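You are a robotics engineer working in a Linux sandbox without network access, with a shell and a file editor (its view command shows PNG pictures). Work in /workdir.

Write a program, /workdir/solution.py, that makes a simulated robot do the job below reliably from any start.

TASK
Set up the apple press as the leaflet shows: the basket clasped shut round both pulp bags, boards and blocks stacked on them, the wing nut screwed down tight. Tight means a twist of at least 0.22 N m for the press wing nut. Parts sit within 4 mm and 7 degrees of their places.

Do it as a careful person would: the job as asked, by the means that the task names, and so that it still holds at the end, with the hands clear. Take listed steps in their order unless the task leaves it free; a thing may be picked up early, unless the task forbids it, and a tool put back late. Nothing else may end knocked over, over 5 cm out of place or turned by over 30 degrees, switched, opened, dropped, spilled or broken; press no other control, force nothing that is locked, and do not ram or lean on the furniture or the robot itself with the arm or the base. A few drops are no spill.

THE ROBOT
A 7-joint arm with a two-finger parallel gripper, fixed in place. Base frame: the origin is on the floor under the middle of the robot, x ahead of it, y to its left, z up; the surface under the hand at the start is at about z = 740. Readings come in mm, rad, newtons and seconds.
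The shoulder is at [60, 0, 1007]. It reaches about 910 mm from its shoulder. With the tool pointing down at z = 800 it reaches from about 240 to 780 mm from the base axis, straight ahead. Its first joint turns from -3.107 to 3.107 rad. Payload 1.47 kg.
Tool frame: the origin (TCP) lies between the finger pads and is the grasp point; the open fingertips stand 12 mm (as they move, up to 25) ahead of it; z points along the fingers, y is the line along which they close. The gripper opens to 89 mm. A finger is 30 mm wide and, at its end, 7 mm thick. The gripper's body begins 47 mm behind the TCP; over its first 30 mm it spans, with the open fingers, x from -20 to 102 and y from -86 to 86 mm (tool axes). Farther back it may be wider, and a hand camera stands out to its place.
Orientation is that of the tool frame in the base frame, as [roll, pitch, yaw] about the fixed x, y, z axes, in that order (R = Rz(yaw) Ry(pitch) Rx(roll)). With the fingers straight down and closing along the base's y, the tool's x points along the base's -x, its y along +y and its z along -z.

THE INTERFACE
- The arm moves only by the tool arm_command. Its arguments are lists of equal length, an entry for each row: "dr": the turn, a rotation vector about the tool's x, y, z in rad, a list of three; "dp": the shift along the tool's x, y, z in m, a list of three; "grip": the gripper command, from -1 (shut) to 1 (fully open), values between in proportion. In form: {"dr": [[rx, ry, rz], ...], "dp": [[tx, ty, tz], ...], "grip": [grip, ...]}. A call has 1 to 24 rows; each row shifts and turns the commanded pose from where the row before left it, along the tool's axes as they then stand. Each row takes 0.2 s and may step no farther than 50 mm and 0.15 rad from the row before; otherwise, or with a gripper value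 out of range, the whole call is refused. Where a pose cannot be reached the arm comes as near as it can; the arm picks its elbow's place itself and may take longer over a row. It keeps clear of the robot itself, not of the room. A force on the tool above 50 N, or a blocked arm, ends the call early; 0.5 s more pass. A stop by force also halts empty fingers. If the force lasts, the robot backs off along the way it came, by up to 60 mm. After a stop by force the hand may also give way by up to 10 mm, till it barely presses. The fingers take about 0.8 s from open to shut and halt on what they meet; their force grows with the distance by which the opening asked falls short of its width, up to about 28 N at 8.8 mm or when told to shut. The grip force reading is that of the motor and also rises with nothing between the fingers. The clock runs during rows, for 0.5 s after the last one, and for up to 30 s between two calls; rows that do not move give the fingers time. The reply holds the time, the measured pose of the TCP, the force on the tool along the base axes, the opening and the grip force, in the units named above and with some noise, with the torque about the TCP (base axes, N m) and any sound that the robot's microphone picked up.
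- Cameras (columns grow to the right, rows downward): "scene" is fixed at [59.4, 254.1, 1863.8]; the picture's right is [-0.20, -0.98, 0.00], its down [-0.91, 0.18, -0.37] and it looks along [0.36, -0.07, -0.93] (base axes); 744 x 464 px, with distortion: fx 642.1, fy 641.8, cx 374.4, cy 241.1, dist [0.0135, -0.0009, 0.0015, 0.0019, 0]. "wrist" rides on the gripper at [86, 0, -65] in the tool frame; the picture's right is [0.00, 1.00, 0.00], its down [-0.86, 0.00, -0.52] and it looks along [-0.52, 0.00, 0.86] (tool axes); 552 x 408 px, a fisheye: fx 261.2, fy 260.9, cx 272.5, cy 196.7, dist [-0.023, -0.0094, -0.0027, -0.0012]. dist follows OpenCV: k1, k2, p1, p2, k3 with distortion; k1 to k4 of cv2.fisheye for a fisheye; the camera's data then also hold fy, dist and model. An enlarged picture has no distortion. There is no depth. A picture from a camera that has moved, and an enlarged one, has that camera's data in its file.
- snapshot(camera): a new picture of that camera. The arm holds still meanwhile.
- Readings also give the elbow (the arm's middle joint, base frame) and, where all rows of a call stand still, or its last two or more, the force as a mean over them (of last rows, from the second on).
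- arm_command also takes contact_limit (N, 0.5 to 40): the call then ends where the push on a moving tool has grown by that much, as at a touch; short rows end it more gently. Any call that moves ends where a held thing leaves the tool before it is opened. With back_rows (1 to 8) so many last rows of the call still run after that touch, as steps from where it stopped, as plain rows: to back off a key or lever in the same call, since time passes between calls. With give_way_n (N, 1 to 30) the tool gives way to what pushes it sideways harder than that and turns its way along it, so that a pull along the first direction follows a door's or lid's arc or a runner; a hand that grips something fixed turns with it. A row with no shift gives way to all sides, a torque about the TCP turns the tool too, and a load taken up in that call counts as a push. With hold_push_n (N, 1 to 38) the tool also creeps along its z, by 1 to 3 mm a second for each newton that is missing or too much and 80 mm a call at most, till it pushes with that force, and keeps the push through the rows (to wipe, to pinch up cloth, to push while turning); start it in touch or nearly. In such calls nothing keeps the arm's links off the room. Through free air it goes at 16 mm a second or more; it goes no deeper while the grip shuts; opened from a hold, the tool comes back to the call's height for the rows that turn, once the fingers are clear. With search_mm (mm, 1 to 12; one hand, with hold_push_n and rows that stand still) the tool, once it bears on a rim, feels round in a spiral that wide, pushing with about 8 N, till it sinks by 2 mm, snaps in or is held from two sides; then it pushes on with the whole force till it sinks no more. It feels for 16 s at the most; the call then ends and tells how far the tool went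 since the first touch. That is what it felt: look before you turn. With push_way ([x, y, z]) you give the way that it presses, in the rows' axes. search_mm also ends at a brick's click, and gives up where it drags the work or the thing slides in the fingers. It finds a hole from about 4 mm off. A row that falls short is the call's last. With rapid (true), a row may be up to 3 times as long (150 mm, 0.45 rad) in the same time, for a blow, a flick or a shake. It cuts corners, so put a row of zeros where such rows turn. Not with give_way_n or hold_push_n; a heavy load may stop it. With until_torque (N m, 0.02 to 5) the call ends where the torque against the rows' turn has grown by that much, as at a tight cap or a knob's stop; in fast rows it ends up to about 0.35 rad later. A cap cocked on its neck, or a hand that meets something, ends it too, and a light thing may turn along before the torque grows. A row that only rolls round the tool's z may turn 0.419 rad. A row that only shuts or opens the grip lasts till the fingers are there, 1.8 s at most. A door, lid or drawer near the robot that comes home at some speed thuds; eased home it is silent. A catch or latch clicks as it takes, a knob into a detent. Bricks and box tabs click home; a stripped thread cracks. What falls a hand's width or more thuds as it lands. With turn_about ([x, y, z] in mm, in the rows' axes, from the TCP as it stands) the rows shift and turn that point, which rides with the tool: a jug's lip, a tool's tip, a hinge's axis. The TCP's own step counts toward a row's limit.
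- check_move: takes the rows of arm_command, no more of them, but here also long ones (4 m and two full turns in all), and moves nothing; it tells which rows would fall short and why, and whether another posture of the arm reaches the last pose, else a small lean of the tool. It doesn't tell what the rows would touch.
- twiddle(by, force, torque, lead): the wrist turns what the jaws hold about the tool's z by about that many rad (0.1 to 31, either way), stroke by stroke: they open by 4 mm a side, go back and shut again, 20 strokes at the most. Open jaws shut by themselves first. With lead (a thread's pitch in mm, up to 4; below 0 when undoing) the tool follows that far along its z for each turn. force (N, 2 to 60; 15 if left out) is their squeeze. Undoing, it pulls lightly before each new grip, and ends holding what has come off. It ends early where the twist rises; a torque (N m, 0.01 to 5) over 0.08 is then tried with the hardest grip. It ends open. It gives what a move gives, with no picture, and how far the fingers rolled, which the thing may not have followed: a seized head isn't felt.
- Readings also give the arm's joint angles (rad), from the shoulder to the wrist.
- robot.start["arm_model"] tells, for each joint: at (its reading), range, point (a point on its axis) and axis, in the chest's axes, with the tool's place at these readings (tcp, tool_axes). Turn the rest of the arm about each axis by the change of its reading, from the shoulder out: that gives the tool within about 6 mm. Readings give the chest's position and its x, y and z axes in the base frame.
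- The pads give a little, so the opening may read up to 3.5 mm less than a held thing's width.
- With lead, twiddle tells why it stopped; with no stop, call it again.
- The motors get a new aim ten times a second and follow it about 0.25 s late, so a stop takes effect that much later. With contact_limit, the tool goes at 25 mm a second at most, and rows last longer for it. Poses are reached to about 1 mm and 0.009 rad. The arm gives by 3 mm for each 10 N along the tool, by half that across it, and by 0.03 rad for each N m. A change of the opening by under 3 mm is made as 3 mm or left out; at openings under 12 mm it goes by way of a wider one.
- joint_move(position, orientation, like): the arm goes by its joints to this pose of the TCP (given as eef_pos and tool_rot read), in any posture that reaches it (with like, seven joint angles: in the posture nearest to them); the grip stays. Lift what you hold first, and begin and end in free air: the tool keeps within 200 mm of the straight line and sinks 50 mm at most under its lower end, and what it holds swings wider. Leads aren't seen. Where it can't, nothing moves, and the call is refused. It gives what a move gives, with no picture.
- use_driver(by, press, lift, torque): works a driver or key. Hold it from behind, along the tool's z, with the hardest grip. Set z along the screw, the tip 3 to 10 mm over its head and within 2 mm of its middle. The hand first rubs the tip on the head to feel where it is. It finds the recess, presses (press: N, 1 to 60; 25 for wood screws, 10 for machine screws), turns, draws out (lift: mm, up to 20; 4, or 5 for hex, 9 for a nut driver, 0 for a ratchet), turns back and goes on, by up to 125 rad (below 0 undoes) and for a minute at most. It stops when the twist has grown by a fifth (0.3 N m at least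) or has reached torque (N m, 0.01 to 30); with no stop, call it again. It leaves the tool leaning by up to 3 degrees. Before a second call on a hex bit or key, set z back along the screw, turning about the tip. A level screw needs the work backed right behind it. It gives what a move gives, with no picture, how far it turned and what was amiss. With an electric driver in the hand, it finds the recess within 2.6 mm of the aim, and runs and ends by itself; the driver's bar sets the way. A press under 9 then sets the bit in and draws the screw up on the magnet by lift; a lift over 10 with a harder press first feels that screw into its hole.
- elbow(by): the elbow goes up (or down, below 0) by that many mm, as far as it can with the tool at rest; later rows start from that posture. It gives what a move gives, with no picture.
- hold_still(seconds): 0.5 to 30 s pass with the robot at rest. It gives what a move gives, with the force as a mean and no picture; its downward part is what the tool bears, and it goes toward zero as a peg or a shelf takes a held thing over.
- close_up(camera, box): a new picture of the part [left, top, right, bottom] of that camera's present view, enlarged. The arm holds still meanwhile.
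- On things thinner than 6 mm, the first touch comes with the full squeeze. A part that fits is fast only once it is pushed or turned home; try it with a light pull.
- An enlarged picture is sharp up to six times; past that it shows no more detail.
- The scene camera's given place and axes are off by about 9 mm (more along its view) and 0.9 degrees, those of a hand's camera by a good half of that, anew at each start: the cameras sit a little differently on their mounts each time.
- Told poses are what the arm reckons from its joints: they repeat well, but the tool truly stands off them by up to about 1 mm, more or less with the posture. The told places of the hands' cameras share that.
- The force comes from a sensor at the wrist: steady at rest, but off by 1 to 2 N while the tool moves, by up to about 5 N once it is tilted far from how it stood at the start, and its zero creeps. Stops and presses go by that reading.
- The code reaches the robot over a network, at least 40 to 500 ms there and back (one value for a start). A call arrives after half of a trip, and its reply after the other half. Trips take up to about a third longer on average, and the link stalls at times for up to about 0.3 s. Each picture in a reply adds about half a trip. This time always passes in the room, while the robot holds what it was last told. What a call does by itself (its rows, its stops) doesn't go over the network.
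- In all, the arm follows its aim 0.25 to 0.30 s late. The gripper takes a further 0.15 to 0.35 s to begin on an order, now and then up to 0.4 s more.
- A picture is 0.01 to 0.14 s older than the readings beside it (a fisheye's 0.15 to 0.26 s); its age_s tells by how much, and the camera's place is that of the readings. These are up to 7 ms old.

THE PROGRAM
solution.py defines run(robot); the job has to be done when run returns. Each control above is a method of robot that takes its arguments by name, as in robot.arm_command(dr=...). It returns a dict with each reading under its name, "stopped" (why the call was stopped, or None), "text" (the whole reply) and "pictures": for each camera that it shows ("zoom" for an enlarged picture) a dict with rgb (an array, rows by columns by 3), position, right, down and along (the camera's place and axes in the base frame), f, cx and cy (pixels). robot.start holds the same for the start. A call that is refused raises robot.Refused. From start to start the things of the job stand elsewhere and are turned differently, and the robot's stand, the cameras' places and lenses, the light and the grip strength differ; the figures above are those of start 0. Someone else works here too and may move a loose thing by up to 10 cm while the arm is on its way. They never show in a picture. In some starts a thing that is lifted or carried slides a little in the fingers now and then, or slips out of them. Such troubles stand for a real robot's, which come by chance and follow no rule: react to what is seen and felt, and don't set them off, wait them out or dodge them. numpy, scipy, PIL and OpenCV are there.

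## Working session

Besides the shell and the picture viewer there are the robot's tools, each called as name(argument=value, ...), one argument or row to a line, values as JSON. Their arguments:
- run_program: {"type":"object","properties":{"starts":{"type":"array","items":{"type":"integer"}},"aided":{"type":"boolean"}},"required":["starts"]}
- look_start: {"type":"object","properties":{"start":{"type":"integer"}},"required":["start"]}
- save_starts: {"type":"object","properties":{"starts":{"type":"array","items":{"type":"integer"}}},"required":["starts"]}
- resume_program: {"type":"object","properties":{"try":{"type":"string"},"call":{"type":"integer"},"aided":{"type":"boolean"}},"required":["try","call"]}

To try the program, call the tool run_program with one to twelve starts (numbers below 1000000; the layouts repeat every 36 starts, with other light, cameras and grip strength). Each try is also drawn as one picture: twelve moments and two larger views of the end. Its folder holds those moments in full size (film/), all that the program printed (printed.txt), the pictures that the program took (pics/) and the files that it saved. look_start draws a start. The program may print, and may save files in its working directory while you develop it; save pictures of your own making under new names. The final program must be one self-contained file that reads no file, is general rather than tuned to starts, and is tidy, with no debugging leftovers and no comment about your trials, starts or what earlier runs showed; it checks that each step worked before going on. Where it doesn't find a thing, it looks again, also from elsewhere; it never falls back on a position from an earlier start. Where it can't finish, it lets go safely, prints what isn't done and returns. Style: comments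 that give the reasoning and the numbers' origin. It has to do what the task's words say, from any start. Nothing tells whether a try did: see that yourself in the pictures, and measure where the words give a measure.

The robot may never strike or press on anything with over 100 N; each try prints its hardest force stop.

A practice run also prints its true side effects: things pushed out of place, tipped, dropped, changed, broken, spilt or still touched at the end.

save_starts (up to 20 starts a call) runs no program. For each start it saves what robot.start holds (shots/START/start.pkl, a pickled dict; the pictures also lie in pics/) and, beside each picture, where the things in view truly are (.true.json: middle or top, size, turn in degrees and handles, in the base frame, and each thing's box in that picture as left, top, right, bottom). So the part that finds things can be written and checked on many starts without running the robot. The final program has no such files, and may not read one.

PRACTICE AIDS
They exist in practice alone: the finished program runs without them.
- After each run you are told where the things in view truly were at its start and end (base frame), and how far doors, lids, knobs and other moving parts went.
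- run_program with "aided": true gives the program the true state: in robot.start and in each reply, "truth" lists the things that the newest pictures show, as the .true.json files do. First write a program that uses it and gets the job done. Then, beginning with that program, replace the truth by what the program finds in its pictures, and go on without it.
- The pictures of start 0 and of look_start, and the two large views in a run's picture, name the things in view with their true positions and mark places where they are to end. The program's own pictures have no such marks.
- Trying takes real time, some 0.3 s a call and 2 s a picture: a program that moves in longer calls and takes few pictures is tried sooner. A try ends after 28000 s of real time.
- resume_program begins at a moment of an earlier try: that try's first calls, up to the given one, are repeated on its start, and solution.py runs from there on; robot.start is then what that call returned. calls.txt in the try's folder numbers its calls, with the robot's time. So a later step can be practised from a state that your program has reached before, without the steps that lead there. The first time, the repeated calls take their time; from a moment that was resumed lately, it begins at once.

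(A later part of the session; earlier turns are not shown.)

```bash
cd /workdir && cat src/i_job.py
```

```text
from h_scout import *  # build: drop


# ---------------------------------------------------------------- taking and carrying

class Hold:
    """A part in the jaws, with its pose T in the tool's frame."""

    def __init__(self, thing, g):
        self.thing, self.grasp = thing, g
        self.T, self.outline = inv(g.T), thing.shape

    @property
    def body(self):
        return np.r_[hand(round(self.grasp.width)).skin, apply(self.T, self.thing.shape.skin)]

    def see_resting(self, view, screens):
        """Measures the part before it is lifted, while only its place and turn on its support are unknown.

        A curved part is pinched along a line only, and may or may not turn to the jaws as they close.
        """
        shape, before = self.thing.shape, self.thing.T
        pinch = apply(view.tool, fingertip(self.grasp.width) * UP)
        starts = [(0, before), (0, before @ self.grasp.skew),
                  *((0.05, nudged(before, pinch, np.zeros(3), (0, 0, turn))) for turn in rad([5, -5, 10, -10]))]
        _, T, fit = max(((doubt, *settle([view], shape, start, screens, 2, 4)) for doubt, start in starts),
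                        key=lambda entry: entry[2].support - entry[0])
        LOG("  resting", (inv(inv(self.grasp.T)) @ inv(view.tool) @ T)[:3, 3], np.degrees(turn_of(self.grasp.T @ inv(view.tool) @ T)), f"{fit.support:.2f}")  # build: drop
        self.T = inv(view.tool) @ T
        # Later pictures are compared with this one's outline, so that the model's own errors cancel.
        self.outline = traced(view, shape, inv(view.T) @ T, 1.5 if self.thing.kind == "bag" else 0.4)

    def see(self, views, screens):
        """The part's pose once it has slid or swung in the plane of the pads, which leave it no other freedom."""
        def slid(x):
            return nudged(self.T, fingertip(self.grasp.width) * UP, x[:3], x[3:])

        fit = fit_widely([term(view, self.outline, lambda x, view=view: view.tool @ slid(x), screens) for view in views],
                         [2, 0.4, 2, 0.008, 0.05, 0.015], 8, (3, 1, 3, 1, 3, 1))
        LOG("  held", fit.x * (1, 1, 1, 57, 57, 57), f"{fit.support:.2f} n{fit.count:.0f}")  # build: drop
        return slid(fit.x)


class Porter(Scout):
    """Takes parts, carries them and sets them down."""

    def __init__(self, robot):
        super().__init__(robot)
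        self.hold, self.source, self.mishaps = None, None, 0

    def varied(self, choice):
        """The grasps, with their costs shuffled after mishaps in a row, so that a bad one is not tried for ever."""
        shuffle = np.random.default_rng(self.mishaps).uniform(0, max(0, self.mishaps - 1), len(choice))
        return [g._replace(cost=g.cost + extra) for g, extra in zip(choice, shuffle)]

    def plan_carry(self, thing, choice, goals, hover, most_drop):
        """The best Plan to one of the goals for which the arm also has a way, or None."""
        if thing.kind in TOPS and room_to_lift(thing.shape, thing.T, [self.pan.bulk], 1) < 1:
            return None
        planner = self.planner(thing)
        for _ in range(4):
            plan = planner.plan(thing, choice, goals, hover * UP, self.solids(thing), most_drop)
            if plan is None:
                break
            g = plan.grasp
            ends = shifted(thing.T @ g.skew @ g.T, LIFT * UP), shifted(plan.goal @ g.T, hover * UP)
            # Only a steeply tilted hand comes near the straight wrist at which the arm flips.
            if abs(heading(ends[0])[1]) < 0.4 or planner.route(*ends, Hold(thing, g).body, 14, 25):
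                return plan
            choice = [other for other in choice if norm(turn_of(inv(other.T) @ g.T)) > 0.05]
        return None

    def check_hold(self):
        """Keeps the held part's pose up to date, and notices by the closing jaws if it has slipped out."""
        thing = self.hold.thing
        thing.T = self.arm.T @ self.hold.T
        if self.arm.gap < self.hold.grasp.width / 2 or "left the tool" in (self.arm.stopped or ""):
            LOG("SLIP", thing.kind, thing.middle)  # build: drop
            self.hold = None
            self.forget(thing)
            if thing.kind == "block":
                self.rests["block"] = [np.eye(4), rolled("block", np.eye(4), (np.pi / 2, 0, 0))]
            raise Lost(thing)

    def follow(self, way, **options):
        stopped = self.arm.go(*way, **options)
        self.check_hold()
        if stopped:
            raise Lost(self.hold.thing)

    def grip(self, thing, g, take):
        """Brings the tool from just above a part down to take, grips the part and lifts it."""
        arm, opening = self.arm, self.arm.gap
        arm.go(shifted(take, LIFT * UP))
        if arm.go(take, step=4, contact_limit=5) and arm.T[2, 3] > take[2, 3] + 4:
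            raise Lost(thing.holder or thing)
        # A part that is taken askew may stay so, and then holds the jaws farther apart.
        if not g.width - 4 < arm.jaws(0) < max(g.width + 4, g.opening - 10):
            arm.jaws(opening)
            self.forget(thing)
            raise Lost(thing)
        self.hold, thing.holder = Hold(thing, g), None
        if thing.kind != "clasp":
            view = self.eyes.zoom(apply(thing.T, thing.shape.corners))
            self.hold.see_resting(view, self.solids(thing))
            self.check_hold(); TRUE(self, thing, view)  # build: drop
        self.follow([shifted(arm.aim, LIFT * UP)], step=8)

    def approach(self, thing, g):
        """Looks at a loose part, and brings the hand over it for a grasp."""
        self.arm.jaws(g.opening)
        seen = thing.holder or thing
        self.travel(self.lookout(seen, *heading(thing.T @ g.skew @ g.T)), 235)
        view = self.eyes.look()
        if self.pan_gone([view]):
            raise Lost(self.pan)
        self.sight(thing, view, 4)
        # A last look from just above, since the part may have been moved while the arm came down.
        self.travel(shifted(thing.T @ g.skew @ g.T, LIFT * UP), 0)
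        self.sight(thing, self.eyes.zoom(apply(seen.T, seen.shape.corners)), 2.5)

    def take(self, thing, g):
        self.approach(thing, g)
        take = thing.T @ g.skew @ g.T
        self.source = take, thing.T, thing.holder
        self.grip(thing, g, take)

    def way_to(self, T):
        """A low way for the tool with its part to T."""
        way = self.planner(self.hold.thing).route(self.arm.aim, T, self.hold.body, 14, 25)
        if way is None:
            raise Blocked(f"no way to carry the {self.hold.thing.kind} was found")
        return way

    def shows_press(self, T):
        """Whether the camera would see a good part of the pan's rim, with the tool and the held part at T."""
        points = apply(inv(T) @ self.pan.T, level(arc(90, n=24), 57))
        inside = self.eyes.first.holds(self.eyes.first.pixels(apply(inv(self.eyes.mount), points)), 20)
        eye = self.eyes.mount[:3, 3]
        behind = self.hold.thing.shape.hides(apply(inv(self.hold.T), eye), apply(inv(self.hold.T), points))
        return (inside & ~behind).mean() > 0.4

    def carry(self, goal):
        """Carries the part to the press, with a look at the pan on the way, before it could strike a moved one."""
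        way = self.way_to(goal @ inv(self.hold.T))
        showing = [k for k, T in enumerate(way[:-1]) if self.shows_press(T)]
        # The pan's radius, 100 mm that it may have been moved, and half a basket.
        afar = [k for k in showing if norm(way[k][:2, 3] - self.pan.T[:2, 3]) > 270]
        for k in afar[-1:] or showing[:1]:
            self.follow(way[:k + 1], step=25)
            way = way[k + 1:]
            if self.pan_gone([self.eyes.zoom(apply(self.pan.T, self.pan.shape.corners))]):
                raise Lost(self.pan)
        self.follow(way, step=25)

    def let_go(self):
        self.hold = None
        self.arm.jaws(self.arm.gap + LET_GO)
        self.arm.move(LIFT * UP, step=8)

    def set_down(self, T):
        """Brings the tool over T, lowers the part till it touches, and lets go."""
        self.follow(self.way_to(shifted(T, LIFT * UP)), step=25)
        self.arm.go(shifted(T, -4 * UP), step=2, contact_limit=4)
        self.check_hold()
        self.let_go()

    def put_back(self):
        """Sets the part in hand, if any, down where it was taken."""
        for _ in range(3):
            if self.hold:
                thing = self.hold.thing
                with contextlib.suppress(Lost):
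                    self.set_down(self.source[0])
                    thing.T, thing.holder = self.source[1:]
        if self.hold:
            raise Unfinished(f"the {self.hold.thing.kind} could not be put back")

    def fetch(self, thing):
        """Sets a part upright on a free spot in easy reach; returns whether there was a way."""
        middle, choice = thing.shape.middle, self.varied(fetching_grasps(thing.kind))
        spots = self.free_spots(thing)[::6] if thing.kind != "clasp" else []
        # A block on its side may be rolled either way.
        ups = [np.eye(4)] + [rolled("block", np.eye(4), (np.pi, 0, 0))] * (thing.kind == "block")
        for spot in spots[:4]:
            goals = [flat(*spot, self.table, yaw) @ flat(-middle[0], -middle[1], 0) @ up
                     for yaw in rad(np.arange(0, 360, 30)) for up in ups]
            plan = self.plan_carry(thing, choice, goals, LIFT, 0)
            if plan:
                LOG("== fetch", thing.kind, spot, f"cost {plan.cost:.1f}", np.degrees(turn_of(plan.grasp.skew)), np.degrees(heading(thing.T @ plan.grasp.skew @ plan.grasp.T)))  # build: drop
                self.take(thing, plan.grasp)
                self.set_down(plan.goal @ inv(self.hold.T))
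                self.forget(thing)
                self.search(spot)
                return True
        return False

    def drag(self, by):
        """Lowers the shut fingertips on the part under them, slides it along by that much, and rises again."""
        arm, way = self.arm, by / norm(by)
        if arm.move(-(LIFT + 5) * UP, step=2, contact_limit=2):
            start, free, asked, gone = arm.T[:3, 3], arm.force, 0, 0
            # With 6 N the fingertip holds better than the part's support. That takes 2 mm on steel and 4 on a bag.
            for _ in range(3):
                if arm.move(-2 * UP, step=1, rest=2) or arm.force[2] - free[2] > 6:
                    break
            # The arm gives by about 1 mm for each newton, so it goes on by what is missing, unless the part is stuck.
            while norm(by) - gone > 0.7 and asked - gone < 14 and (free - arm.force) @ way < 12 and not arm.stopped:
                stride = min(norm(by) - gone, 12)
                arm.move(stride * way, step=1.5, rest=2)
                asked, gone = asked + stride, (arm.T[:3, 3] - start) @ way
            arm.move((gone - asked) * way, step=2)
        arm.move(LIFT * UP, step=8)

    def pull_clear(self, thing):
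        """Drags a flat part out from under the pan or from between others; returns whether there was a way."""
        if thing.kind not in TOPS or thing.holder:
            return False
        planner, shape, choice = self.planner(thing), thing.shape, self.varied(presses(thing, TOPS[thing.kind]))
        tightest = min(2, clearance(shape, thing.T, planner.obstacles))
        ways = level(np.r_[arc(35, n=12)[1:], arc(70, n=12)[1:]], 0)
        goals = [shifted(thing.T, by) for by in ways[self.inland((thing.middle + ways)[:, :2]) > 50]
                 if all(clearance(shape, shifted(thing.T, share * by), planner.obstacles) >= tightest
                        for share in (0.25, 0.5, 0.75, 1))]
        now, *rooms = (room_to_lift(shape, T, planner.obstacles, 40) for T in [thing.T, *goals])
        for least in (35, 20, 5):
            better = [goal for goal, room in zip(goals, rooms) if room > max(least, now + 5)]
            plan = better and planner.plan(thing, choice, better, LIFT * UP, self.solids(thing), 0)
            if plan:
                by = (plan.goal - thing.T)[:3, 3]
                LOG("== fetch drag", thing.kind, by, least, f"cost {plan.cost:.1f}", np.degrees(heading(thing.T @ plan.grasp.T)), plan.grasp.T[:3, 3])  # build: drop
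                self.approach(thing, plan.grasp)
                self.arm.go(shifted(thing.T @ plan.grasp.T, LIFT * UP))
                self.drag(by)
                self.forget(thing)
                self.search(thing.middle + by)
                return True
        return False


# ---------------------------------------------------------------- the job

# What goes where, in the leaflet's order: a kind of part and its seats in the pan's frame. Halves are
# aimed outward by half their play, so that they clear each other, the keys and the spindle.
HALF_TURN = flat(0, 0, 0, np.pi)
STEPS = [(kind, [seat] if kind in ("plate", "nut") else [seat, HALF_TURN @ seat]) for kind, seat in [
    ("basket", flat(0, 1.3, FLOOR)), ("clasp", flat(EYE_X, 0, 98)), ("bag", flat(0, 0.3, FLOOR)),
    ("board", flat(0, 1.4, 130)), ("block", flat(21, 0, 144, np.pi / 2)), ("block", flat(0, 21, 164)),
    ("plate", flat(0, 0, 184)), ("nut", flat(0, 0, SPINDLE_TOP - 2))]]
# The turns, in degrees, after which a part sits just as well.
ALIKE = dict(clasp=180, block=180, plate=30, nut=30)
# How high over its seat a part is lined up: about 10 mm over the rim, eye or spindle that it has to pass.
HOVER = dict(basket=24, clasp=35, bag=104, board=18, block=12, plate=41, nut=12)
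# How far a part may be let go over its seat where the fingers do not fit into the basket or between blocks.
MOST_DROP = dict(bag=33, board=4.4, block=3)
# Where to aim, one try after the other, when a part lands on a rim: the play is only about 1 mm each way.
RETRIES = [(0, 0), (0, 1), (0, -1), (1.5, 0), (-1.5, 0), (0, 2), (2.5, 1), (-2.5, 1), (0, -2)]
# What is checked again after bags and boards, which rub on the basket halves.
DISTURBED = dict(bag=("basket", "clasp"), board=("clasp",))
NUT_SEAT, PITCH = 200.0, 1.75  # the plate's top, and the lead of the M12 spindle
TIGHT = 0.35  # N m, to be read twice in a row: 0.22 is asked for, and a reading may be 0.1 off while the pads slip


class Job(Porter):
    """Builds up the press."""

    def __init__(self, robot):
        super().__init__(robot)
        self.steps, self.faults = [(kind, list(seats)) for kind, seats in STEPS], []

    def look_at(self, thing, seat, spindle):
        """An enlarged picture of a part and of its seat with 20 mm round it, and maybe of the spindle's top."""
        corners = thing.shape.corners
        around = corners + 20 * np.sign(corners - thing.shape.middle) * (1, 1, 0)
        top = disc(10, SPINDLE_TOP, SPINDLE_TOP, 4 * spindle)
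        return self.eyes.zoom(np.r_[apply(thing.T, corners), apply(self.pan.T, np.r_[apply(seat, around), top])])

    def measure(self, seat):
        """Finds the held part and the press in one picture, so that the camera's errors cancel."""
        self.check_hold()
        hold, thing = self.hold, self.hold.thing
< truncated lines 282-346 >
...0)
                views.append(self.look_at(thing, seat, True))
        self.find_press(views, thing, ["pan"])
        goal = self.pan.T @ seat
        middle = apply(goal, thing.shape.middle)
        terms = [term(view, thing.shape, lambda x: nudged(goal, middle, x[:3], x[3:]), self.solids(thing)) for view in views]
        # Little but its top shows of a bag, so its place is best told by taking it as upright.
        lean = 0.008 if thing.kind == "bag" else 0.025
        fit = Fit(terms, [1.7, 1.7, 1.5, lean, lean, dict(nut=0.3, clasp=0.1).get(thing.kind, 0.03)], 7)
        if fit.support < 0.4:
            # With so much freedom a model matches a little better by chance, which must not count.
            wide = Fit(terms, [6, 6, 4, 0.05, 0.05, 0.3], 22)
            LOG("  wide", round(fit.support, 2), round(wide.support, 2), wide.x)  # build: drop
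            fit = wide if wide.support > fit.support + 0.1 else fit
        thing.T = nudged(goal, middle, fit.x[:3], fit.x[3:])
        LOG("  seated", fit.x * (1, 1, 1, 57, 57, 57), f"{fit.support:.2f} n{fit.count:.0f}"); TRUE(self, thing, views[-1])  # build: drop
        if fit.support < 0.2:
            raise Lost(thing)
        return fit.x[:3], np.degrees(norm(fit.x[3:5] if thing.kind in ("plate", "nut") else fit.x[3:]))

    def reach_for(self, part, choice, goal):
        """Brings the hand over a part of the press, ready to move it to a goal; returns the grasp, or None."""
        plan = self.planner(part).plan(part, choice, [goal], LIFT * UP, self.solids(part), 0)
        with contextlib.suppress(Blocked):
            if plan:
                LOG("  nudge", part.kind, (goal - part.T)[:3, 3], np.degrees(heading(part.T @ plan.grasp.T)), plan.grasp.width)  # build: drop
                self.arm.jaws(plan.grasp.opening)
                self.travel(shifted(part.T @ plan.grasp.T, LIFT * UP), 0)
                return plan.grasp
        return None

    def centre(self, thing, seat):
        """Inspects a part and, since no finger fits beside a bag or board, slides those by a fingertip on top."""
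        shift, turn = self.inspect(thing, seat)
        for _ in range(4):
            off, downhill = shift @ thing.T[:3, 0], thing.T[:3, 2] * (1, 1, 0)
            if thing.kind == "bag" and abs(off) > 1.8 and abs(shift[2]) < 3:
                # A bag has play along the seam, and goes a little farther than asked once it slides.
                by, spots = -0.7 * off * thing.T[:3, 0], [(12 * np.sign(off), 32, HEIGHT["bag"])]
            elif thing.kind == "board" and (norm(downhill) > 0.045 or shift[2] > 2.2):
                # A board that has caught on the rim, 6 mm up, leans by 4 to 8 degrees toward where it has to go.
                by, spots = (40 * downhill - shift) * (1, 1, 0), TOPS["board"]
            else:
                break
            if not self.reach_for(thing, presses(thing, spots), shifted(thing.T, by)):
                break
            self.drag(by)
            shift, turn = self.inspect(thing, seat)
        return shift, turn

    def review(self, part):
        """Measures a basket half or a clasp again, and turns a clasp back in its eyes if need be.

        Each millimetre that a half has shifted along the seam turns the clasps by 4 degrees.
        """
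        for _ in range(3):
            shift = self.inspect(part, part.seat)[0]
            goal = shifted(self.pan.T @ part.seat, shift * (0.5, 0.5, 1))
            askew = part.kind == "clasp" and abs(yaw_of(inv(goal) @ part.T)) > rad(3.5)
            g = askew and self.reach_for(part, grasps("clasp"), goal)
            if not g:
                break
            if not self.arm.go(part.T @ g.T, step=4, contact_limit=5):
                self.arm.jaws(0)
                self.arm.go(goal @ g.T, turn=0.03, rest=2)
            self.let_go()
        return True

    def waiting_place(self, thing, plan):
        """Where a part is brought first: beside its seat, as far as the hand has room and the arm reaches."""
        g, hover = plan.grasp, shifted(plan.goal, HOVER[thing.kind] * UP)
        outward = (apply(plan.goal, thing.shape.middle) - self.pan.T[:3, 3]) * (1, 1, 0)
        # A part for the spindle waits where the camera sees the spindle's top past it.
        outward = (hover @ g.T)[:3, 0] * (-1.4, -1.4, 0) if thing.kind in ("plate", "nut") else outward / norm(outward)
        for aside in (40, 25, 10, 0):
            T = shifted(hover, aside * outward + 8 * UP)
            if self.reach.comfortable(T @ g.T) and fits(g.width, T @ g.T, self.solids(thing)):
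                return T
        return hover

    def put_in(self, thing, plan, aim):
        """Lowers a part to aim, in the pan's frame, and lets go; one that is not in hand is first lifted off its seat."""
        g = plan.grasp
        try:
            if not self.hold:
                too_high = (thing.middle - apply(plan.goal, thing.shape.middle))[2]
                take = shifted(thing.T @ g.T, max(0, plan.drop - too_high) * UP)
                self.arm.jaws(g.opening)
                self.travel(shifted(take, LIFT * UP), 0)
                self.grip(thing, g, take)
            # A board is lowered till the fingers touch the rim, so that it is deep enough not to catch on it.
            self.insert(aim, 0 if thing.kind == "board" else plan.drop)
        except (Lost, Blocked):
            # A part that has slipped out over its seat may well have landed in it.
            if self.hold:
                raise
            self.arm.jaws(g.width + LET_GO)
            self.arm.move(LIFT * UP, step=8)
            return
        if thing.kind == "nut":
            self.tighten()
        elif thing.kind == "bag":
            # A bag swings toward the off-centre grip as it leaves it, so it starts from the other side.
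            self.arm.move(-2.5 * np.sign(g.T[0, 3]) * plan.goal[:3, 0], step=1, contact_limit=2)
        self.let_go()

    def seat(self, thing, plan):
        """Brings a part to its seat, checks it there, and takes it again if it does not sit well."""
        kind = thing.kind
        seat = aim = inv(self.pan.T) @ plan.goal
        self.take(thing, plan.grasp)
        self.carry(self.waiting_place(thing, plan))
        for _ in range(3):
            self.put_in(thing, plan, aim)
            if kind == "nut":
                seat = flat(0, 0, NUT_SEAT, yaw_of(inv(self.pan.T) @ thing.T))
            shift, turn = self.centre(thing, seat)
            # Only blocks lie free, and so are held to half the 4 mm allowed; the others are guided by their seats.
            good = norm(shift[:2]) < (2 if kind == "block" else 3.3) and abs(shift[2]) < 3 and turn < 4.5
            # A bag that is down in the basket is out of the fingers' reach.
            if good or kind == "nut" or plan.drop - shift[2] > 6:
                break
            if kind == "block" and norm(shift) < 5:
                aim = shifted(aim, -0.5 * (inv(self.pan.T)[:3, :3] @ shift) * (1, 1, 0))
        if abs(shift[2]) > 5:
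            raise Unfinished(f"a {kind} is not down in its place")
        thing.seat = seat
        if norm(shift) > 4 or turn > 7:
            self.faults.append(f"a {kind} sits {norm(shift):.1f} mm and {turn:.0f} degrees off its place")

    def screw(self, angle, step, rest=0, **options):
        """Turns the tool clockwise round the spindle; returns why it was stopped, or None."""
        axis, count = inv(self.arm.aim) @ pose(self.pan.T[:3, 3]), int(abs(angle) / step) + 1
        return self.arm.rows([axis @ flat(0, 0, 0, -angle / count) @ inv(axis)] * count + [np.eye(4)] * rest, **options)

    def wind(self, zero):
        """Turns the nut on by a degree at a time, as far as the wrist goes; returns whether it got tight.

        The pads slip round the hub from about 0.3 N m, and then drive the nut by its wings.
        """
        twists = [0]
        while self.arm.joints[6] < 2.85 and len(twists) < 300:
            self.screw(0.018, 0.02, rest=2)
            twists.append(self.arm.torque[2] - zero)
            LOG("slow", self.arm.joints[6].round(2).item(), twists[-1].round(2).item(), round(self.arm.T[2, 3], 1))  # build: drop
            if min(twists[-2:]) > TIGHT:
                return True
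        return False

    def tighten(self):
        """Runs the nut down by half turns and tightens it."""
        arm, nut, g = self.arm, self.hold.thing, self.hold.grasp
        level, zero = nut.T[2, 3], arm.torque[2]
        # From the spindle's top it is 15 mm at the most, or 17 half turns.
        for _ in range(24):
            angle = 2.0 - arm.joints[6]
            level = max(self.pan.T[2, 3] + NUT_SEAT, level - PITCH * angle / (2 * np.pi))
            # A light push lets the thread catch. Running free, the twist stays under 0.06 N m.
            if self.screw(angle, 0.135, hold_push_n=4, until_torque=0.1):
                arm.aim = arm.T
                if self.wind(zero):
                    nut.T = arm.T @ inv(g.T)
                    return
            LOG("stroke", arm.joints[6].round(2).item(), (arm.torque[2] - zero).round(2).item(), round(arm.T[2, 3], 1), round(level, 1))  # build: drop
            # The open fingers rise over the wings, go back by half a turn and grip the hub again.
            self.hold = None
            again = pose((*self.pan.T[:2, 3], level + g.T[2, 3]), pointing(heading(arm.T)[0] + np.pi))
            arm.aim = arm.T
            arm.jaws(g.opening)
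            arm.rows([pose((0, 0, -12))] * 2 + [pose(turn=(0, 0, -np.pi / 8))] * 8)
            arm.go(shifted(again, 24 * UP), again, step=10)
            zero = arm.torque[2]
            if abs(arm.jaws(0) - g.width) > 6:
                raise Unfinished("the nut could not be gripped again")
        raise Unfinished("the nut did not get tight")

    # ------------------------------------------------------------ the steps

    def plan(self, thing, seat):
        """A Plan for a part to a seat in the pan's frame, or None."""
        goal, choice = self.pan.T @ seat, self.varied(grasps(thing.kind))
        if thing.kind == "board":
            # A board fits its basket half with only 1.5 mm to spare, so it goes by where that half stands.
            half = min((part for part in self.press if part.kind == "basket"),
                       key=lambda part: norm(part.middle - apply(goal, thing.shape.middle)))
            goal = flat(*apply(half.T, (0, 0.2, 0))[:2], goal[2, 3], yaw_of(half.T))
        elif thing.kind == "nut":
            choice = [g for g in choice if g.T[2, 2] < -0.999]
        goals = [goal @ flat(0, 0, 0, rad(yaw)) for yaw in range(0, 360, ALIKE.get(thing.kind, 360))]
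        plan = self.plan_carry(thing, choice, goals, HOVER[thing.kind], MOST_DROP.get(thing.kind, 0))
        if plan and thing.kind == "nut":
            # With the wrist wound back, the first stroke takes the nut well onto its thread.
            wrist = self.reach.joints(plan.goal @ plan.grasp.T)[6]
            plan = plan._replace(goal=plan.goal @ flat(0, 0, 0, wrist + 2.2))
        return plan

    def fill(self, kind, seats):
        """Works toward filling one of the seats with the nearest part of the kind; returns whether all are filled."""
        HOOK("step", self)  # build: drop
        self.unwind()
        things = sorted((thing for thing in self.loose if thing.kind == kind),
                        key=lambda thing: norm(thing.middle - self.pan.middle))
        if not things:
            views = self.sweep(np.linspace(86, -34, 8))
            # If nothing matches well, the next best gets a look from near by.
            for kinds, least in ((COUNTS, 0.8), (("holder", kind) if kind == "clasp" else (kind,), 0.6)):
                self.gather(views, kinds, least)
                if kind in (thing.kind for thing in self.loose):
                    return False
            raise Unfinished(f"a {kind} was not found")
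        for thing in things:
            plans = [(plan, k) for k, seat in enumerate(seats) if (plan := self.plan(thing, seat))]
            if plans:
                break
        else:
            if not any(self.pull_clear(thing) or self.fetch(thing) for thing in things):
                raise Unfinished(f"no way to take a {kind} was found")
            return False
        plan, k = min(plans, key=lambda entry: entry[0].cost)
        # Near the end of the arm's reach, only weak and slanting grasps also suit the seat.
        if plan.cost > 4.3 and norm((thing.middle - self.reach.shoulder)[:2]) > 680 and self.fetch(thing):
            return False
        LOG("==", kind, f"cost {plan.cost:.1f} drop {plan.drop:.0f}", np.degrees(heading(thing.T @ plan.grasp.T)), np.degrees(heading(plan.goal @ plan.grasp.T)), plan.grasp.T[:3, 3])  # build: drop
        self.seat(thing, plan)
        del seats[k]
        self.forget(thing)
        self.press.append(thing)
        self.mishaps = 0
        return not seats

    def persist(self, task, *details):
        """Repeats a task till it tells that it is done, and recovers from what goes wrong meanwhile."""
        place = None
        for _ in range(12):
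            try:
                if place is not None:
                    self.put_back()
                    self.arm.move(LIFT * UP, step=8)
                    self.unwind()
                    self.search(place)
                    place = None
                if task(*details):
                    return
            except (Lost, Blocked) as trouble:
                LOG("LOST", getattr(trouble, "thing", self.pan).kind, repr(trouble))  # build: drop
                self.mishaps += 1
                # What stands in the hand's way unforeseen is most likely the pan with its spindle.
                place = (trouble.thing if isinstance(trouble, Lost) else self.pan).middle
        raise Unfinished("too much went wrong in one step")

    def work(self):
        for kind, seats in self.steps:
            if not seats: continue  # build: drop
            self.persist(self.fill, kind, seats)
            for part in self.press:
                if part.kind in DISTURBED.get(kind, ()):
                    self.persist(self.review, part)

    def leave(self):
        """Frees the hand without letting anything fall, and takes it up and away from the work."""
        with contextlib.suppress(Unfinished):
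            self.put_back()
        if self.hold:
            self.arm.move(-300 * UP, step=4, contact_limit=4)
        if self.arm.grip < -0.99:
            self.let_go()
        with contextlib.suppress(Unfinished):
            self.travel(self.outlook(self.reach.bearing(self.arm.T[:3, 3]), 330, 0.3))


def run(robot):
    job = Job(robot)
    try:
        job.survey()
        job.work()
    except Unfinished as trouble:
        print(f"Stopped, since {trouble}.")
    job.leave()
    job.eyes.look(); HOOK('end', job)  # build: drop
    for fault in job.faults + [f"{len(seats)} x {kind} not in place" for kind, seats in job.steps if seats]:
        print("Not done:", fault)
```

```bash
cd /workdir && sed -n 278,350p src/i_job.py
```

```text
    def measure(self, seat):
        """Finds the held part and the press in one picture, so that the camera's errors cancel."""
        self.check_hold()
        hold, thing = self.hold, self.hold.thing
        on_spindle = thing.kind in ("plate", "nut")
        view = self.look_at(thing, seat, on_spindle)
        T = hold.see([view], self.solids(thing))
        if norm(apply(T, thing.shape.corners) - apply(hold.T, thing.shape.corners), axis=1).max() > 4:
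            # An edge of the press may pass for the part's own, but does not rise with the hand.
            self.arm.move(15 * UP, step=8, rest=2)
            self.check_hold()
            before, view = view, self.look_at(thing, seat, on_spindle)
            T = hold.see([before, view], self.solids(thing))
        hold.T, thing.T = T, view.tool @ T
        self.find_press([view], thing, ["pan"] if on_spindle else ["pan", "basket", "board", "block"])
        TRUE(self, thing, view)  # build: drop

    def line_up(self, seat):
        """Hovers the part right over its seat, given in the pan's frame."""
        thing = self.hold.thing
        for _ in range(4):
            self.measure(seat)
            hover = shifted(self.pan.T @ seat, HOVER[thing.kind] * UP)
            off = norm((apply(hover, thing.shape.corners) - apply(thing.T, thing.shape.corners))[:, :2], axis=1).max()
            self.follow([hover @ inv(self.hold.T)], step=10, rest=2, contact_limit=5)
            if off < 2.5:
                break

    def lower(self, goal, drop):
        """Lowers the part till it touches or is drop over its goal; returns whether it got there."""
        kind, put = self.hold.thing.kind, shifted(goal @ inv(self.hold.T), drop * UP)
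        # Clasp, bag and plate may rub on their way in. For the rest, more force would only swing them in the fingers.
        limit = dict(clasp=6, bag=6, plate=8).get(kind, 3)
        if self.arm.aim[2, 3] < put[2, 3] + 45 or not self.arm.go(shifted(put, 40 * UP), step=4, contact_limit=limit):
            self.check_hold()
            self.arm.go(put if drop else shifted(put, -6 * UP), step=1.5, contact_limit=limit)
        self.check_hold()
        short = self.arm.T[2, 3] - put[2, 3]
        LOG("  lowered", (self.arm.T - put)[:3, 3], "drop", round(drop, 1), bool(self.arm.stopped))  # build: drop
        # Rims, keys and eyes stand 6 mm or more over a seat.
        return short < 3.5

    def insert(self, seat, drop):
        """Lowers the held part into its seat, aiming a little differently each time that it lands on a rim."""
        for x, y in RETRIES:
            aim = seat @ flat(x, y, 0)
            self.line_up(aim)
            hover = self.arm.aim
            if self.lower(self.pan.T @ aim, drop):
                return
            on_rim = self.arm.T[2, 3] < hover[2, 3] - 3
            self.follow([hover], step=8)
            if not on_rim:
                break
        # It must sit in the fingers otherwise than thought, and has to be taken anew.
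        raise Lost(self.hold.thing)

    def inspect(self, thing, seat):
        """Measures a part that has been let go; returns by what shift and how many degrees it is off its seat.

        Seen from straight over the spindle, its place does not depend on any height; a second view tells those.
        """
        thing.T = self.pan.T @ seat
        views = [self.look_at(thing, seat, False)]
        R = pointing(heading(self.arm.aim)[0], 0.26)
        above = self.planner().perch(pose(apply(self.pan.T, 370 * UP) - R @ self.eyes.mount[:3, 3], R), self.arm.gap, 235)
        if above is not None:
            with contextlib.suppress(Blocked):
                self.travel(above, 0)
                views.append(self.look_at(thing, seat, True))
        self.find_press(views, thing, ["pan"])
        goal = self.pan.T @ seat
        middle = apply(goal, thing.shape.middle)
```

```bash
cd /workdir && cat src/g_plan.py src/b_parts.py
```

```text
from f_find import *  # build: drop


# ---------------------------------------------------------------- grasps and ways

# T is the tool's pose in the part's frame; skew is how the part turns to the jaws as they close.
Grasp = collections.namedtuple("Grasp", "cost T width opening skew", defaults=[np.eye(4)])
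Plan = collections.namedtuple("Plan", "cost grasp goal drop")

LET_GO = 6.0  # mm by which the jaws open to let go
LIFT = 30.0  # mm straight up after a grasp: a clasp stands 20 deep in its holder
# Spots by which a fingertip can drag the flat parts. Those of blocks and clasps lie on more than one face.
TOPS = dict(plate=level(arc(32, n=16)[1:], 5), nut=level([(0, 0)], 24), clasp=level([(2.5, 0), (-2.5, 0)], 37),
            board=level([(-36, 19), (0, 19), (0, 42), (36, 19)], 14),
            block=np.array([(x, y, z) for x in (-32, 0, 32) for y, z in ((0, 20), (12, 10), (-12, 10), (0, 0))]))


def grasp(cost, tip, yaw, tilt, width, play):
    """A grasp in the part's frame, from where the middle of the fingertips is once they have closed."""
    R = pointing(yaw, tilt)
    return Grasp(cost, pose(tip - fingertip(width) * R[:, 2], R), width, min(width + 2 * play, FULL_GAP))


def corner_grasp(cost, corner, yaw, tilt, width, play):
    """A slanting grasp from where the middle of the pads' leading corner is, which is rounded by 4 mm."""
    return grasp(cost, corner + pointing(yaw, tilt) @ (-11 * np.sign(tilt), 0, 4), yaw, tilt, width, play)


def pad_below(x, z, tilt, top):
    """The x of a 1 mm grid of pad points that lie under top, for a fingertip at x, z tilted toward +x."""
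    across, up = np.meshgrid(np.arange(-14.5, 15), np.arange(1.5, 38))
    low = z + across * np.sin(tilt) + up * np.cos(tilt) < top
    return (x + across * np.cos(tilt) - up * np.sin(tilt))[low]


@functools.cache
def grasps(kind):
    """The ways to hold a part. They tilt only within the fingers' plane, and cost more the less pad bears."""
    top, found = HEIGHT[kind], []
    tilts = rad([0, 8, -8, 15, -15, 22, -22, 30, -30, 38, -38, 45, -45, 52, -52, 60, -60])
    for side, tilt in itertools.product((1, -1), tilts):
        yaw, lowest, toward = (1 - side) * np.pi / 2, 15 * abs(np.sin(tilt)), side * np.sign(tilt)
        if kind == "basket":
            # The inner pad bears with its two ends, which have to lie evenly about a gap between staves.
            touch = side * pad_below(0, top - 20, tilt, top)
            for off in rad([0, 20.4, -20.4, 40.8, -40.8]):
                tip = apply(flat(0, 0, 0, off), (-(touch.min() + touch.max()) / 2, 58, top - 20))
                found.append(grasp(2 * off ** 2, tip, yaw + off, tilt, 10, 8))
        elif kind in ("bag", "board"):
            # The inner finger has to pass beside the spindle, so the grip is off the middle.
            r, depths, enough = (52, (14, 19), 380) if kind == "bag" else (53.2, (6, 8, 10), 210)
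            for x, depth in itertools.product((-34, -29, -25, -21, 0, 21, 25, 29, 34), depths):
                touch = pad_below(x, top - depth, side * tilt, top)
                near = np.abs(touch).min()
                width = np.sqrt(r ** 2 - near ** 2) - 8
                weak = (near / 14) ** 2 + 6 * max(0, 1 - (np.abs(touch) < 48).sum() / enough)
                found.append(grasp(weak, (x, 8 + width / 2, top - depth), yaw, tilt, width, 7))
        elif kind == "block":
            for x, height in itertools.product((-30, -26, 0, 26, 30), (8, 11, 13)):
                found.append(grasp((x / 40) ** 2 + height / 12, (x, 0, max(height, lowest + 2)), yaw, tilt, 24, 7))
        elif kind == "clasp":
            # Best by its edges, so that the camera sees both prongs. A corner grasp also takes it where it lies.
            if abs(tilt) < rad(25):
                found += [grasp((1 - depth / 10) * 3, (0, 0, top - depth), yaw, tilt, 20, 7) for depth in (10, 9, 7)]
                found.append(grasp(2.5, (0, 0, top - 9 + lowest), yaw + np.pi / 2, tilt, 5, 7))
            else:
                found.append(corner_grasp(3, (-2.5 * toward, 0, 38), yaw, tilt, 20, 7))
        elif kind == "plate" and abs(tilt) < rad(35) and side > 0:
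            found += [grasp(4 * tilt ** 2, (0, 0, 6.5 + lowest), rad(a), tilt, 27.6, 7) for a in range(0, 360, 30)]
        elif kind == "nut" and abs(tilt) < rad(35):
            found.append(grasp(4 * tilt ** 2, (0, 0, max(7, lowest + 2)), yaw, tilt, 31, 7))
    return found


@functools.cache
def fetching_grasps(kind):
    """More ways to hold a part, good enough to fetch it from the end of the arm's reach or to roll it upright."""
    found = list(grasps(kind))
    middling = [g for g in found if kind in ("bag", "board", "block") and abs(apply(g.T, fingertip(g.width) * UP)[0]) < 1]
    for g, yaw, roll in itertools.product(middling, rad([0, 15, -15, 30, -30]), rad([0, 8, -8])):
        skew = nudged(np.eye(4), apply(g.T, fingertip(g.width) * UP), np.zeros(3), (roll, 0, yaw))
        opening = min(g.opening + 60 * abs(yaw) + 30 * abs(roll), FULL_GAP)
        if (yaw or roll) and clearance(hand(round(opening)), skew @ g.T, [(SHAPE[kind], np.eye(4))], 4) > 3.5:
            found.append(Grasp(g.cost + 6 * yaw ** 2 + 60 * roll ** 2, g.T, g.width, opening, skew))
    if kind == "block":
        # By its ends and aslant, so that a quarter turn in the fingers' plane rolls it over.
        for yaw, tilt in itertools.product(rad([90, -90]), rad([35, -35, 45, -45, 55, -55, 125, -125, 135, -135, 145, -145])):
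            found.append(grasp(4, SHAPE[kind].middle - 3 * pointing(yaw, tilt)[:, 2], yaw, tilt, 84, 7))
    return found


def presses(thing, spots):
    """Ways to set the shut fingertips' lower corner, rounded by 4 mm, on the highest of some spots of a part."""
    spots = apply(thing.T, spots)
    found = [grasp(0, spot + 4 * UP + pointing(yaw, tilt) @ (11 * np.sign(tilt), 0, 4), yaw, tilt, 0, 0)
             for spot in spots[spots[:, 2] > spots[:, 2].max() - 1]
             for yaw in rad(np.arange(0, 360, 30)) for tilt in rad([24, -24, 32, -32, 40, -40, 48])]
    return [g._replace(T=inv(thing.T) @ g.T) for g in found]


def room_to_lift(shape, T, obstacles, limit):
    """The least gap between a part and the obstacles as it rises from T past the pan's bowl, up to limit."""
    return min(clearance(shape, shifted(T, up * UP), obstacles, limit) for up in (0, 15, 30, 45))


def fits(gap, T, obstacles):
    """Whether the hand at T keeps 2 mm clear, which is about what arm and camera err by together."""
    return clearance(hand(round(gap)), T, obstacles, 2) >= 2


def drop_for(g, goal, fixed, most):
    """How far above its goal a part has to be let go for the opening hand to fit, or None."""
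    def clear(drop):
        return all(fits(gap, shifted(goal @ g.T, drop * UP), fixed) for gap in (g.width, g.width + LET_GO))

    if clear(0):
        return 0.0
    if not clear(most):
        return None
    low, high = 0.0, most
    while high - low > 1:
        low, high = (low, (low + high) / 2) if clear((low + high) / 2) else ((low + high) / 2, high)
    return high


class Planner:
    """Finds grasps and ways among obstacles, given as (shape, pose) pairs, that the arm can follow."""

    def __init__(self, reach, table, obstacles):
        self.reach, self.table, self.obstacles = reach, table, obstacles
        # A map of heights in 5 mm cells, with everything grown sideways by two cells.
        top = np.full((520, 520), table, np.float32)
        for shape, T in obstacles:
            points = apply(T, shape.skin)
            np.maximum.at(top, self._cells(points), points[:, 2])
        self.top = cv2.dilate(top, cv2.getStructuringElement(cv2.MORPH_ELLIPSE, (5, 5)))

    @staticmethod
    def _cells(points):
        cells = (points[..., :2] / 5 + 260).astype(int).clip(0, 519)
        return cells[..., 0], cells[..., 1]

    def headroom(self, T, body):
        """How far the points of body, in the frame T, are above whatever lies under them."""
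        points = apply(T, body)
        return (points[:, 2] - self.top[self._cells(points)]).min()

    def _rise(self, T, body, margin, height):
        """How far T has to rise for body to be margin over all obstacles and height over the table."""
        return max(margin - self.headroom(T, body), self.table + height - apply(T, body)[:, 2].min())

    def _room(self, T, body):
        """The true gap between the points of body and the obstacles, up to 8 mm."""
        return min((shape.distance(apply(inv(U) @ T, body), 8) for shape, U in self.obstacles), default=8)

    def _reaches(self, way):
        """Whether the arm can follow the poses. Where a joint has to rush, the wrist may flip into another posture."""
        if any(self.reach.slack(T) <= 8 for T in way):
            return False
        last = self.reach.joints(way[0], 0.02)
        for before, T in zip(way[:1] + way, way):
            joints = self.reach.joints(T, 0.02)
            # Away from that, no joint turns by more than 0.3 rad in a step of 25 mm.
            if joints is None or np.abs(joints - last).max() > 0.4 * max(1, norm(T - before) / 25):
                return False
            last = joints
        return True

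    def perch(self, T, gap, height):
        """A pose near T with the hand clear of all and that high over the table, drawn in till it is in reach."""
        body, bearing = hand(round(gap)).skin, self.reach.bearing(T[:3, 3])
        for inward in range(0, 300, 10):
            U = shifted(T, -inward * np.array([np.cos(bearing), np.sin(bearing), 0]))
            U = shifted(U, max(0, self._rise(U, body, 25, height)) * UP)
            if self.reach.comfortable(U):
                return U
        return None

    def _strain(self, T, gap, leeway):
        """A cost for holding the tool at T, or None if that or the pose leeway from it is out of reach."""
        if T[2, 2] > -0.47 or abs(T[2, 1]) > 0.45 or apply(T, hand(round(gap)).corners)[:, 2].min() < self.table - 1:
            return None
        joints = self.reach.joints(T)
        if joints is None or self.reach.joints(shifted(T, leeway)) is None:
            return None
        # A hand that leans back from its camera sees the work from above, which is better. It also
        # costs to stretch the arm, to straighten the wrist and to turn it near its end.
        tilt = heading(T)[1]
        return (tilt ** 2 * (1 if tilt > 0 else 3) + max(0, 40 - self.reach.slack(T)) / 15
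                + max(0, 0.3 - abs(joints[5])) * 6 + max(0, abs(joints[6]) - 2.4) * 2)

    def plan(self, thing, choice, goals, leeway, fixed, most_drop):
        """The best Plan to take a thing by a grasp of the choice and lower it to one of the goals, or None.

        It must also be able to hover leeway off the goal, among the fixed obstacles there.
        """
        best, options = None, []
        for g in choice:
            take = thing.T @ g.skew @ g.T
            strain = self._strain(take, g.width, LIFT * UP)
            if strain is not None:
                options.append((g.cost + strain, g, take))
        for cost, g, take in sorted(options, key=lambda option: option[0]):
            if best and cost >= best.cost:
                break
            room = min(clearance(hand(round(gap)), shifted(take, up * UP), self.obstacles, 12)
                       for gap, up in ((g.width, 0), (g.opening, 0), (g.opening, 20), (g.opening, 45)))
            for goal in goals if room > 2.5 else ():
                strain = self._strain(goal @ g.T, g.width, leeway)
                if strain is None or best and cost + 12 / room + strain >= best.cost + 1:
                    continue
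                drop = drop_for(g, goal, fixed, most_drop)
                if drop is not None and all(fits(g.width, shifted(goal @ g.T, share * leeway), fixed) for share in (0.5, 1)):
                    total = cost + 12 / room - 1 + strain + 0.08 * drop
                    if best is None or total < best.cost:
                        best = Plan(total, g, goal, drop)
        return best

    def route(self, start, end, body, margin, height):
        """Poses about 20 mm apart from start to end, as low and short as can be, or None.

        The points of body keep margin over all obstacles and height over the table, except on leaving
        and arriving. Low ways keep a fall short if a part slips out.
        """
        for first in itertools.islice(self._exits(start, body, margin, height), 3):
            for last in itertools.islice(self._exits(end, body, margin, height), 3):
                way = self._arch(first, last, body, margin, height)
                if way:
                    return [first, *way, last, end]
        return None

    def _exits(self, T, body, margin, height):
        """High enough poses that a free, straight line joins to T: right above it or, where a stand
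        overhangs or the arm is at full stretch, more and more aslant."""
        room = self._room(T, body) - 0.5
        for aside in [(0, 0), *(spot for r in (40, 80, 130, 190, 260) for spot in arc(r, n=12)[1:])]:
            U = shifted(T, (*aside, 0))
            U = shifted(U, max(0, self._rise(U, body, margin, height)) * UP)
            line = [between(T, U, share) for share in np.linspace(1, 0, int(norm(U - T) / 8) + 1, endpoint=False)]
            if self._reaches(line[::4]) and all(self._room(V, body) >= min(room, 7 if any(aside) else 1) for V in line):
                yield U

    def _arch(self, start, end, body, margin, height):
        """The best of some ways with one bend between two poses that are high enough, or None."""
        joints = [self.reach.joints(T, 0.02) for T in (start, end)]
        # The wrist cannot turn round and round, so its angles at both ends tell which way to turn.
        change = joints[1] - joints[0]
        spin = change[0] - change[6] + wrap(heading(end)[0] - heading(start)[0] - change[0] + change[6])
        unspun = flat(0, 0, 0, -spin) @ end
        first, last = start[:2, 3], end[:2, 3]
        bends = [(first + last) / 2]
        if norm(last - first) > 100:
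            bends += [*arc(90, n=6, at=first)[1:], *arc(130, n=10, at=last)[1:], *arc(220, n=10, at=last)[1:]]
        ways = []
        for bend in bends:
            legs = norm(bend - first), norm(last - bend)
            count = int(max(sum(legs) / 20, abs(spin) / 0.12, norm(turn_of(inv(start) @ unspun)) / 0.12)) + 1
            way = []
            for share in np.linspace(0, 1, count + 1):
                T = flat(0, 0, 0, share * spin) @ between(start, unspun, share)
                T[:2, 3] = [np.interp(share * sum(legs), np.cumsum([0, *legs]), xs) for xs in zip(first, bend, last)]
                way.append(shifted(T, self._rise(T, body, margin, height) * UP))
            # Rising a step early and sinking a step late clears what lies between two poses.
            heights = np.array([T[2, 3] for T in way])
            heights = np.pad(heights, 1, "edge")[np.arange(count + 1)[:, None] + (0, 1, 2)].max(1)
            heights[[0, -1]] = np.maximum(heights[[0, -1]], (start[2, 3], end[2, 3]))
            for T, z in zip(way, heights):
                T[2, 3] = z
            length = sum(legs) + np.abs(np.diff([start[2, 3], *heights, end[2, 3]])).sum() / 2
            ways.append((length * (heights.mean() - min(start[2, 3], end[2, 3]) + 120), way))
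        return next((way for _, way in sorted(ways, key=lambda entry: entry[0]) if self._reaches(way)), None)
from a_geometry import *  # build: drop


# ---------------------------------------------------------------- the press and the hand (mm, measured)
# Each part's frame lies in its underside. Basket halves, bags and boards have it on the axis of their
# arc, which bulges toward +y. The pan has it on the table under the spindle, x along the black keys.

FLOOR, SPINDLE_TOP, EYE_X = 42.0, 215.0, 72.0
HEIGHT = dict(basket=94.0, clasp=50.0, bag=88.0, board=14.0, block=20.0, plate=16.0, nut=24.0)


def sector(inner, outer, first, last, low, high):
    return prism(np.r_[arc(outer, first, last, 2), arc(inner, first, last, 1)], low, high)


def half_moon(r, chord):
    first = np.degrees(np.arcsin(chord / r))
    return arc(r, first, 180 - first, 24)


def ball(r, at):
    rings = [level(arc(r * np.cos(a), n=16)[1:], r * np.sin(a)) for a in rad(np.linspace(-80, 80, 9))]
    return np.concatenate(rings)[:, [2, 0, 1]] + at


def make_pan():
    spindle = np.r_[disc(6.1, FLOOR, 212.7, 24), level(arc(4.5, n=24)[1:], SPINDLE_TOP)]
    keys = [(key, DARK) for key in mirrored(box(50, 74.1, -1.8, 1.8, FLOOR, 42.6), 0)]
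    bowl = np.r_[level(arc(88.6, n=96)[1:], 37.8), level(arc(91.1, n=96)[1:], 56.4)]
    ribs = [level(np.r_[arc(71.5, a - 18, a + 18, 8), arc(67, a + 18, a - 18, 8), arc(71.5, a - 18, n=0)], 46.6)
            for a in range(30, 360, 60)]
    return Shape([(spindle, PLAIN), *keys], [level(arc(88, n=96), 56.4), *ribs], [(bowl, RED)])


def make_basket():
    staves = [sector(55, 62, middle - 8.85, middle + 8.85, 0, 94) for middle in 90 + 20.4 * np.arange(-3.5, 4)]
    ends = mirrored(box(49.3, 62.8, 2, 6.6, 0, 94), 0)
    eyes = mirrored(disc(6.25, 68.5, 82, 20, (EYE_X, 6.4)), 0)
    mouths = mirrored(level(arc(4.4, n=20, at=(EYE_X, 6.4)), 82), 0)
    shape = Shape([(wood, WARM) for wood in staves + ends] + [(eye, RED) for eye in eyes], mouths, step=2.0)
    # The staves' outer edges run too close to the hoops to be told from them.
    shape.drawn &= (norm(shape.points[:, :2], axis=1) < 61.2) | (shape.points[:, 1] < 5) | (np.abs(shape.points[:, 0]) > 64)
    return shape


def make_clasp():
    """Two prongs under a head that is 5 mm thick, though its rounded edges show as if it were 3."""
    prongs = mirrored(np.r_[disc(2.2, 1.6, 25, 12, (0, 7)), disc(1, -0.4, 0, 12, (0, 7))], 1)
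    return Shape([(steel, PLAIN) for steel in [box(-1.5, 1.5, -10, 10, 25, 49.5), *prongs]], step=1.0)


def make_bag():
    """A half cylinder rounded by 6 mm at its corners and 4 mm at its ends, so that only its outline shows."""
    rings = []
    for bend in rad([0, 30, 60, 90]):
        inset, short = 4 * (1 - np.cos(bend)), 4 * (1 - np.sin(bend))
        outline = np.r_[arc(51.8 - inset, 20, 160, 18), arc(6 - inset, 185, 270, 3, (-43, 15.5)),
                        arc(6 - inset, -90, -5, 3, (43, 15.5))]
        rings.append(prism(outline, 2 + short, 88.5 - short))
    return Shape([(np.concatenate(rings), WARM)])


def make_nut():
    arms = mirrored(disc(4.5, 15, 44, 16)[:, [2, 0, 1]] + (0, 0, 14), 0)
    knobs = mirrored(ball(7.6, (48.2, 0, 14.5)), 0)
    return Shape([(iron, RED) for iron in [disc(15.8, 0, 24, 40), *arms, *knobs]],
                 [level(arc(6.2, n=32), 24)], step=1.5)


def upright(yz, x0, x1):
    return prism(np.array(yz, float), x0, x1)[:, [2, 0, 1]]


def make_stand(pad=0.0):
    """A leaflet's stand: a board that leans back by 30 degrees over a foot plate, on two gussets."""
    board = upright([(-pad / 2, 2), (151 - pad, 264 + pad / 2), (154 + pad, 262.5 + pad / 2), (3.5 + pad, 2)],
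                    -210 - pad, 210 + pad)
    gussets = mirrored(upright([(3.5, 2), (183, 2), (123 + pad, 210)], 126 - pad / 2, 128 + pad / 2), 0)
    return Shape([(card, PLAIN) for card in [board, box(-210, 210, 0, 193, 0, 2), *gussets]], step=6)


SHAPE = dict(
    pan=make_pan(), basket=make_basket(), clasp=make_clasp(), bag=make_bag(), nut=make_nut(), stand=make_stand(),
    # Boards and blocks have rounded edges, so that their outlines lie 1 mm under their tops.
    board=Shape([(prism(half_moon(53.2, 7.7), 0, 13), BROWN)]),
    block=Shape([(box(-42, 42, -12, 12, 0, 19), WARM)]),
    plate=Shape([(disc(37, 0, 5, 64), DARK), (disc(13.8, 5, 16, 32), DARK)], [level(arc(6.6, n=24), 16)], step=1.5),
    holder=Shape([(box(-50, 50, -22, 22, 0, 24), WARM)]),
)
# What things block. For the pan it is the bowl, the spout, which may be on either side, and the spindle;
# flat parts fit under it, between its legs. The stands are measured from afar, and their tops only to 10 mm.
BULK = SHAPE | dict(
    pan=Shape([(disc(91, 36, 57), RED), (box(-8, 8, -122, 122, 24, 50), RED), (disc(6.1, 57, SPINDLE_TOP, 12), PLAIN)]),
    stand=make_stand(pad=12))


def fingertip(gap):
    """How far the fingertips stand ahead of the TCP: they swing on 55 mm links as the jaws close."""
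    return np.sqrt(55.0 ** 2 - (gap / 2 - 9) ** 2) - 29.9


def blade(half, r, end, near, far):
    """A layer of a finger with rounded corners, in a frame at the fingertip on the pad's face."""
    outline = np.r_[arc(r, 0, 90, 3, (half - r, end - r)), arc(r, 90, 180, 3, (r - half, end - r)),
                    [[-half, -38.2], [half, -38.2]]]
    return prism(outline, near, far)[:, [0, 2, 1]]


FINGER = [blade(15, 4.3, -1.15, 0, 2), blade(15.1, 3.6, 0.2, 2, 6.9), box(-6.9, 6.9, 6.9, 13.9, -45, -11)]


def jaws(gap):
    """Corners of the fingers' layers, and of rough blocks for their links and the palm, in the tool frame."""
    tip = np.array([0, gap / 2, fingertip(gap)])
    links = np.r_[box(-13, 13, 4, 15, -48, -30) + tip, box(-13, 13, 8, 26, -50, -45),
                  box(-7, 7, 30, 48.5, -76, -68) + tip]
    return ([side for layer in FINGER for side in mirrored(layer + tip, 1)],
            [*mirrored(links, 1), box(-22, 25, -50, 50, -125, -47)])


@functools.cache
def hand(gap):
    """The whole hand with camera and wrist, at an opening in whole mm."""
    fingers, palm = jaws(gap)
    behind = [box(20, 105, -16, 16, -95, -47), box(-56, -30, -25, 25, -118, -78), disc(50, -290, -125, 12)]
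    return Shape([(layer, DARK) for layer in fingers], fillers=palm + behind, step=3.0)
```

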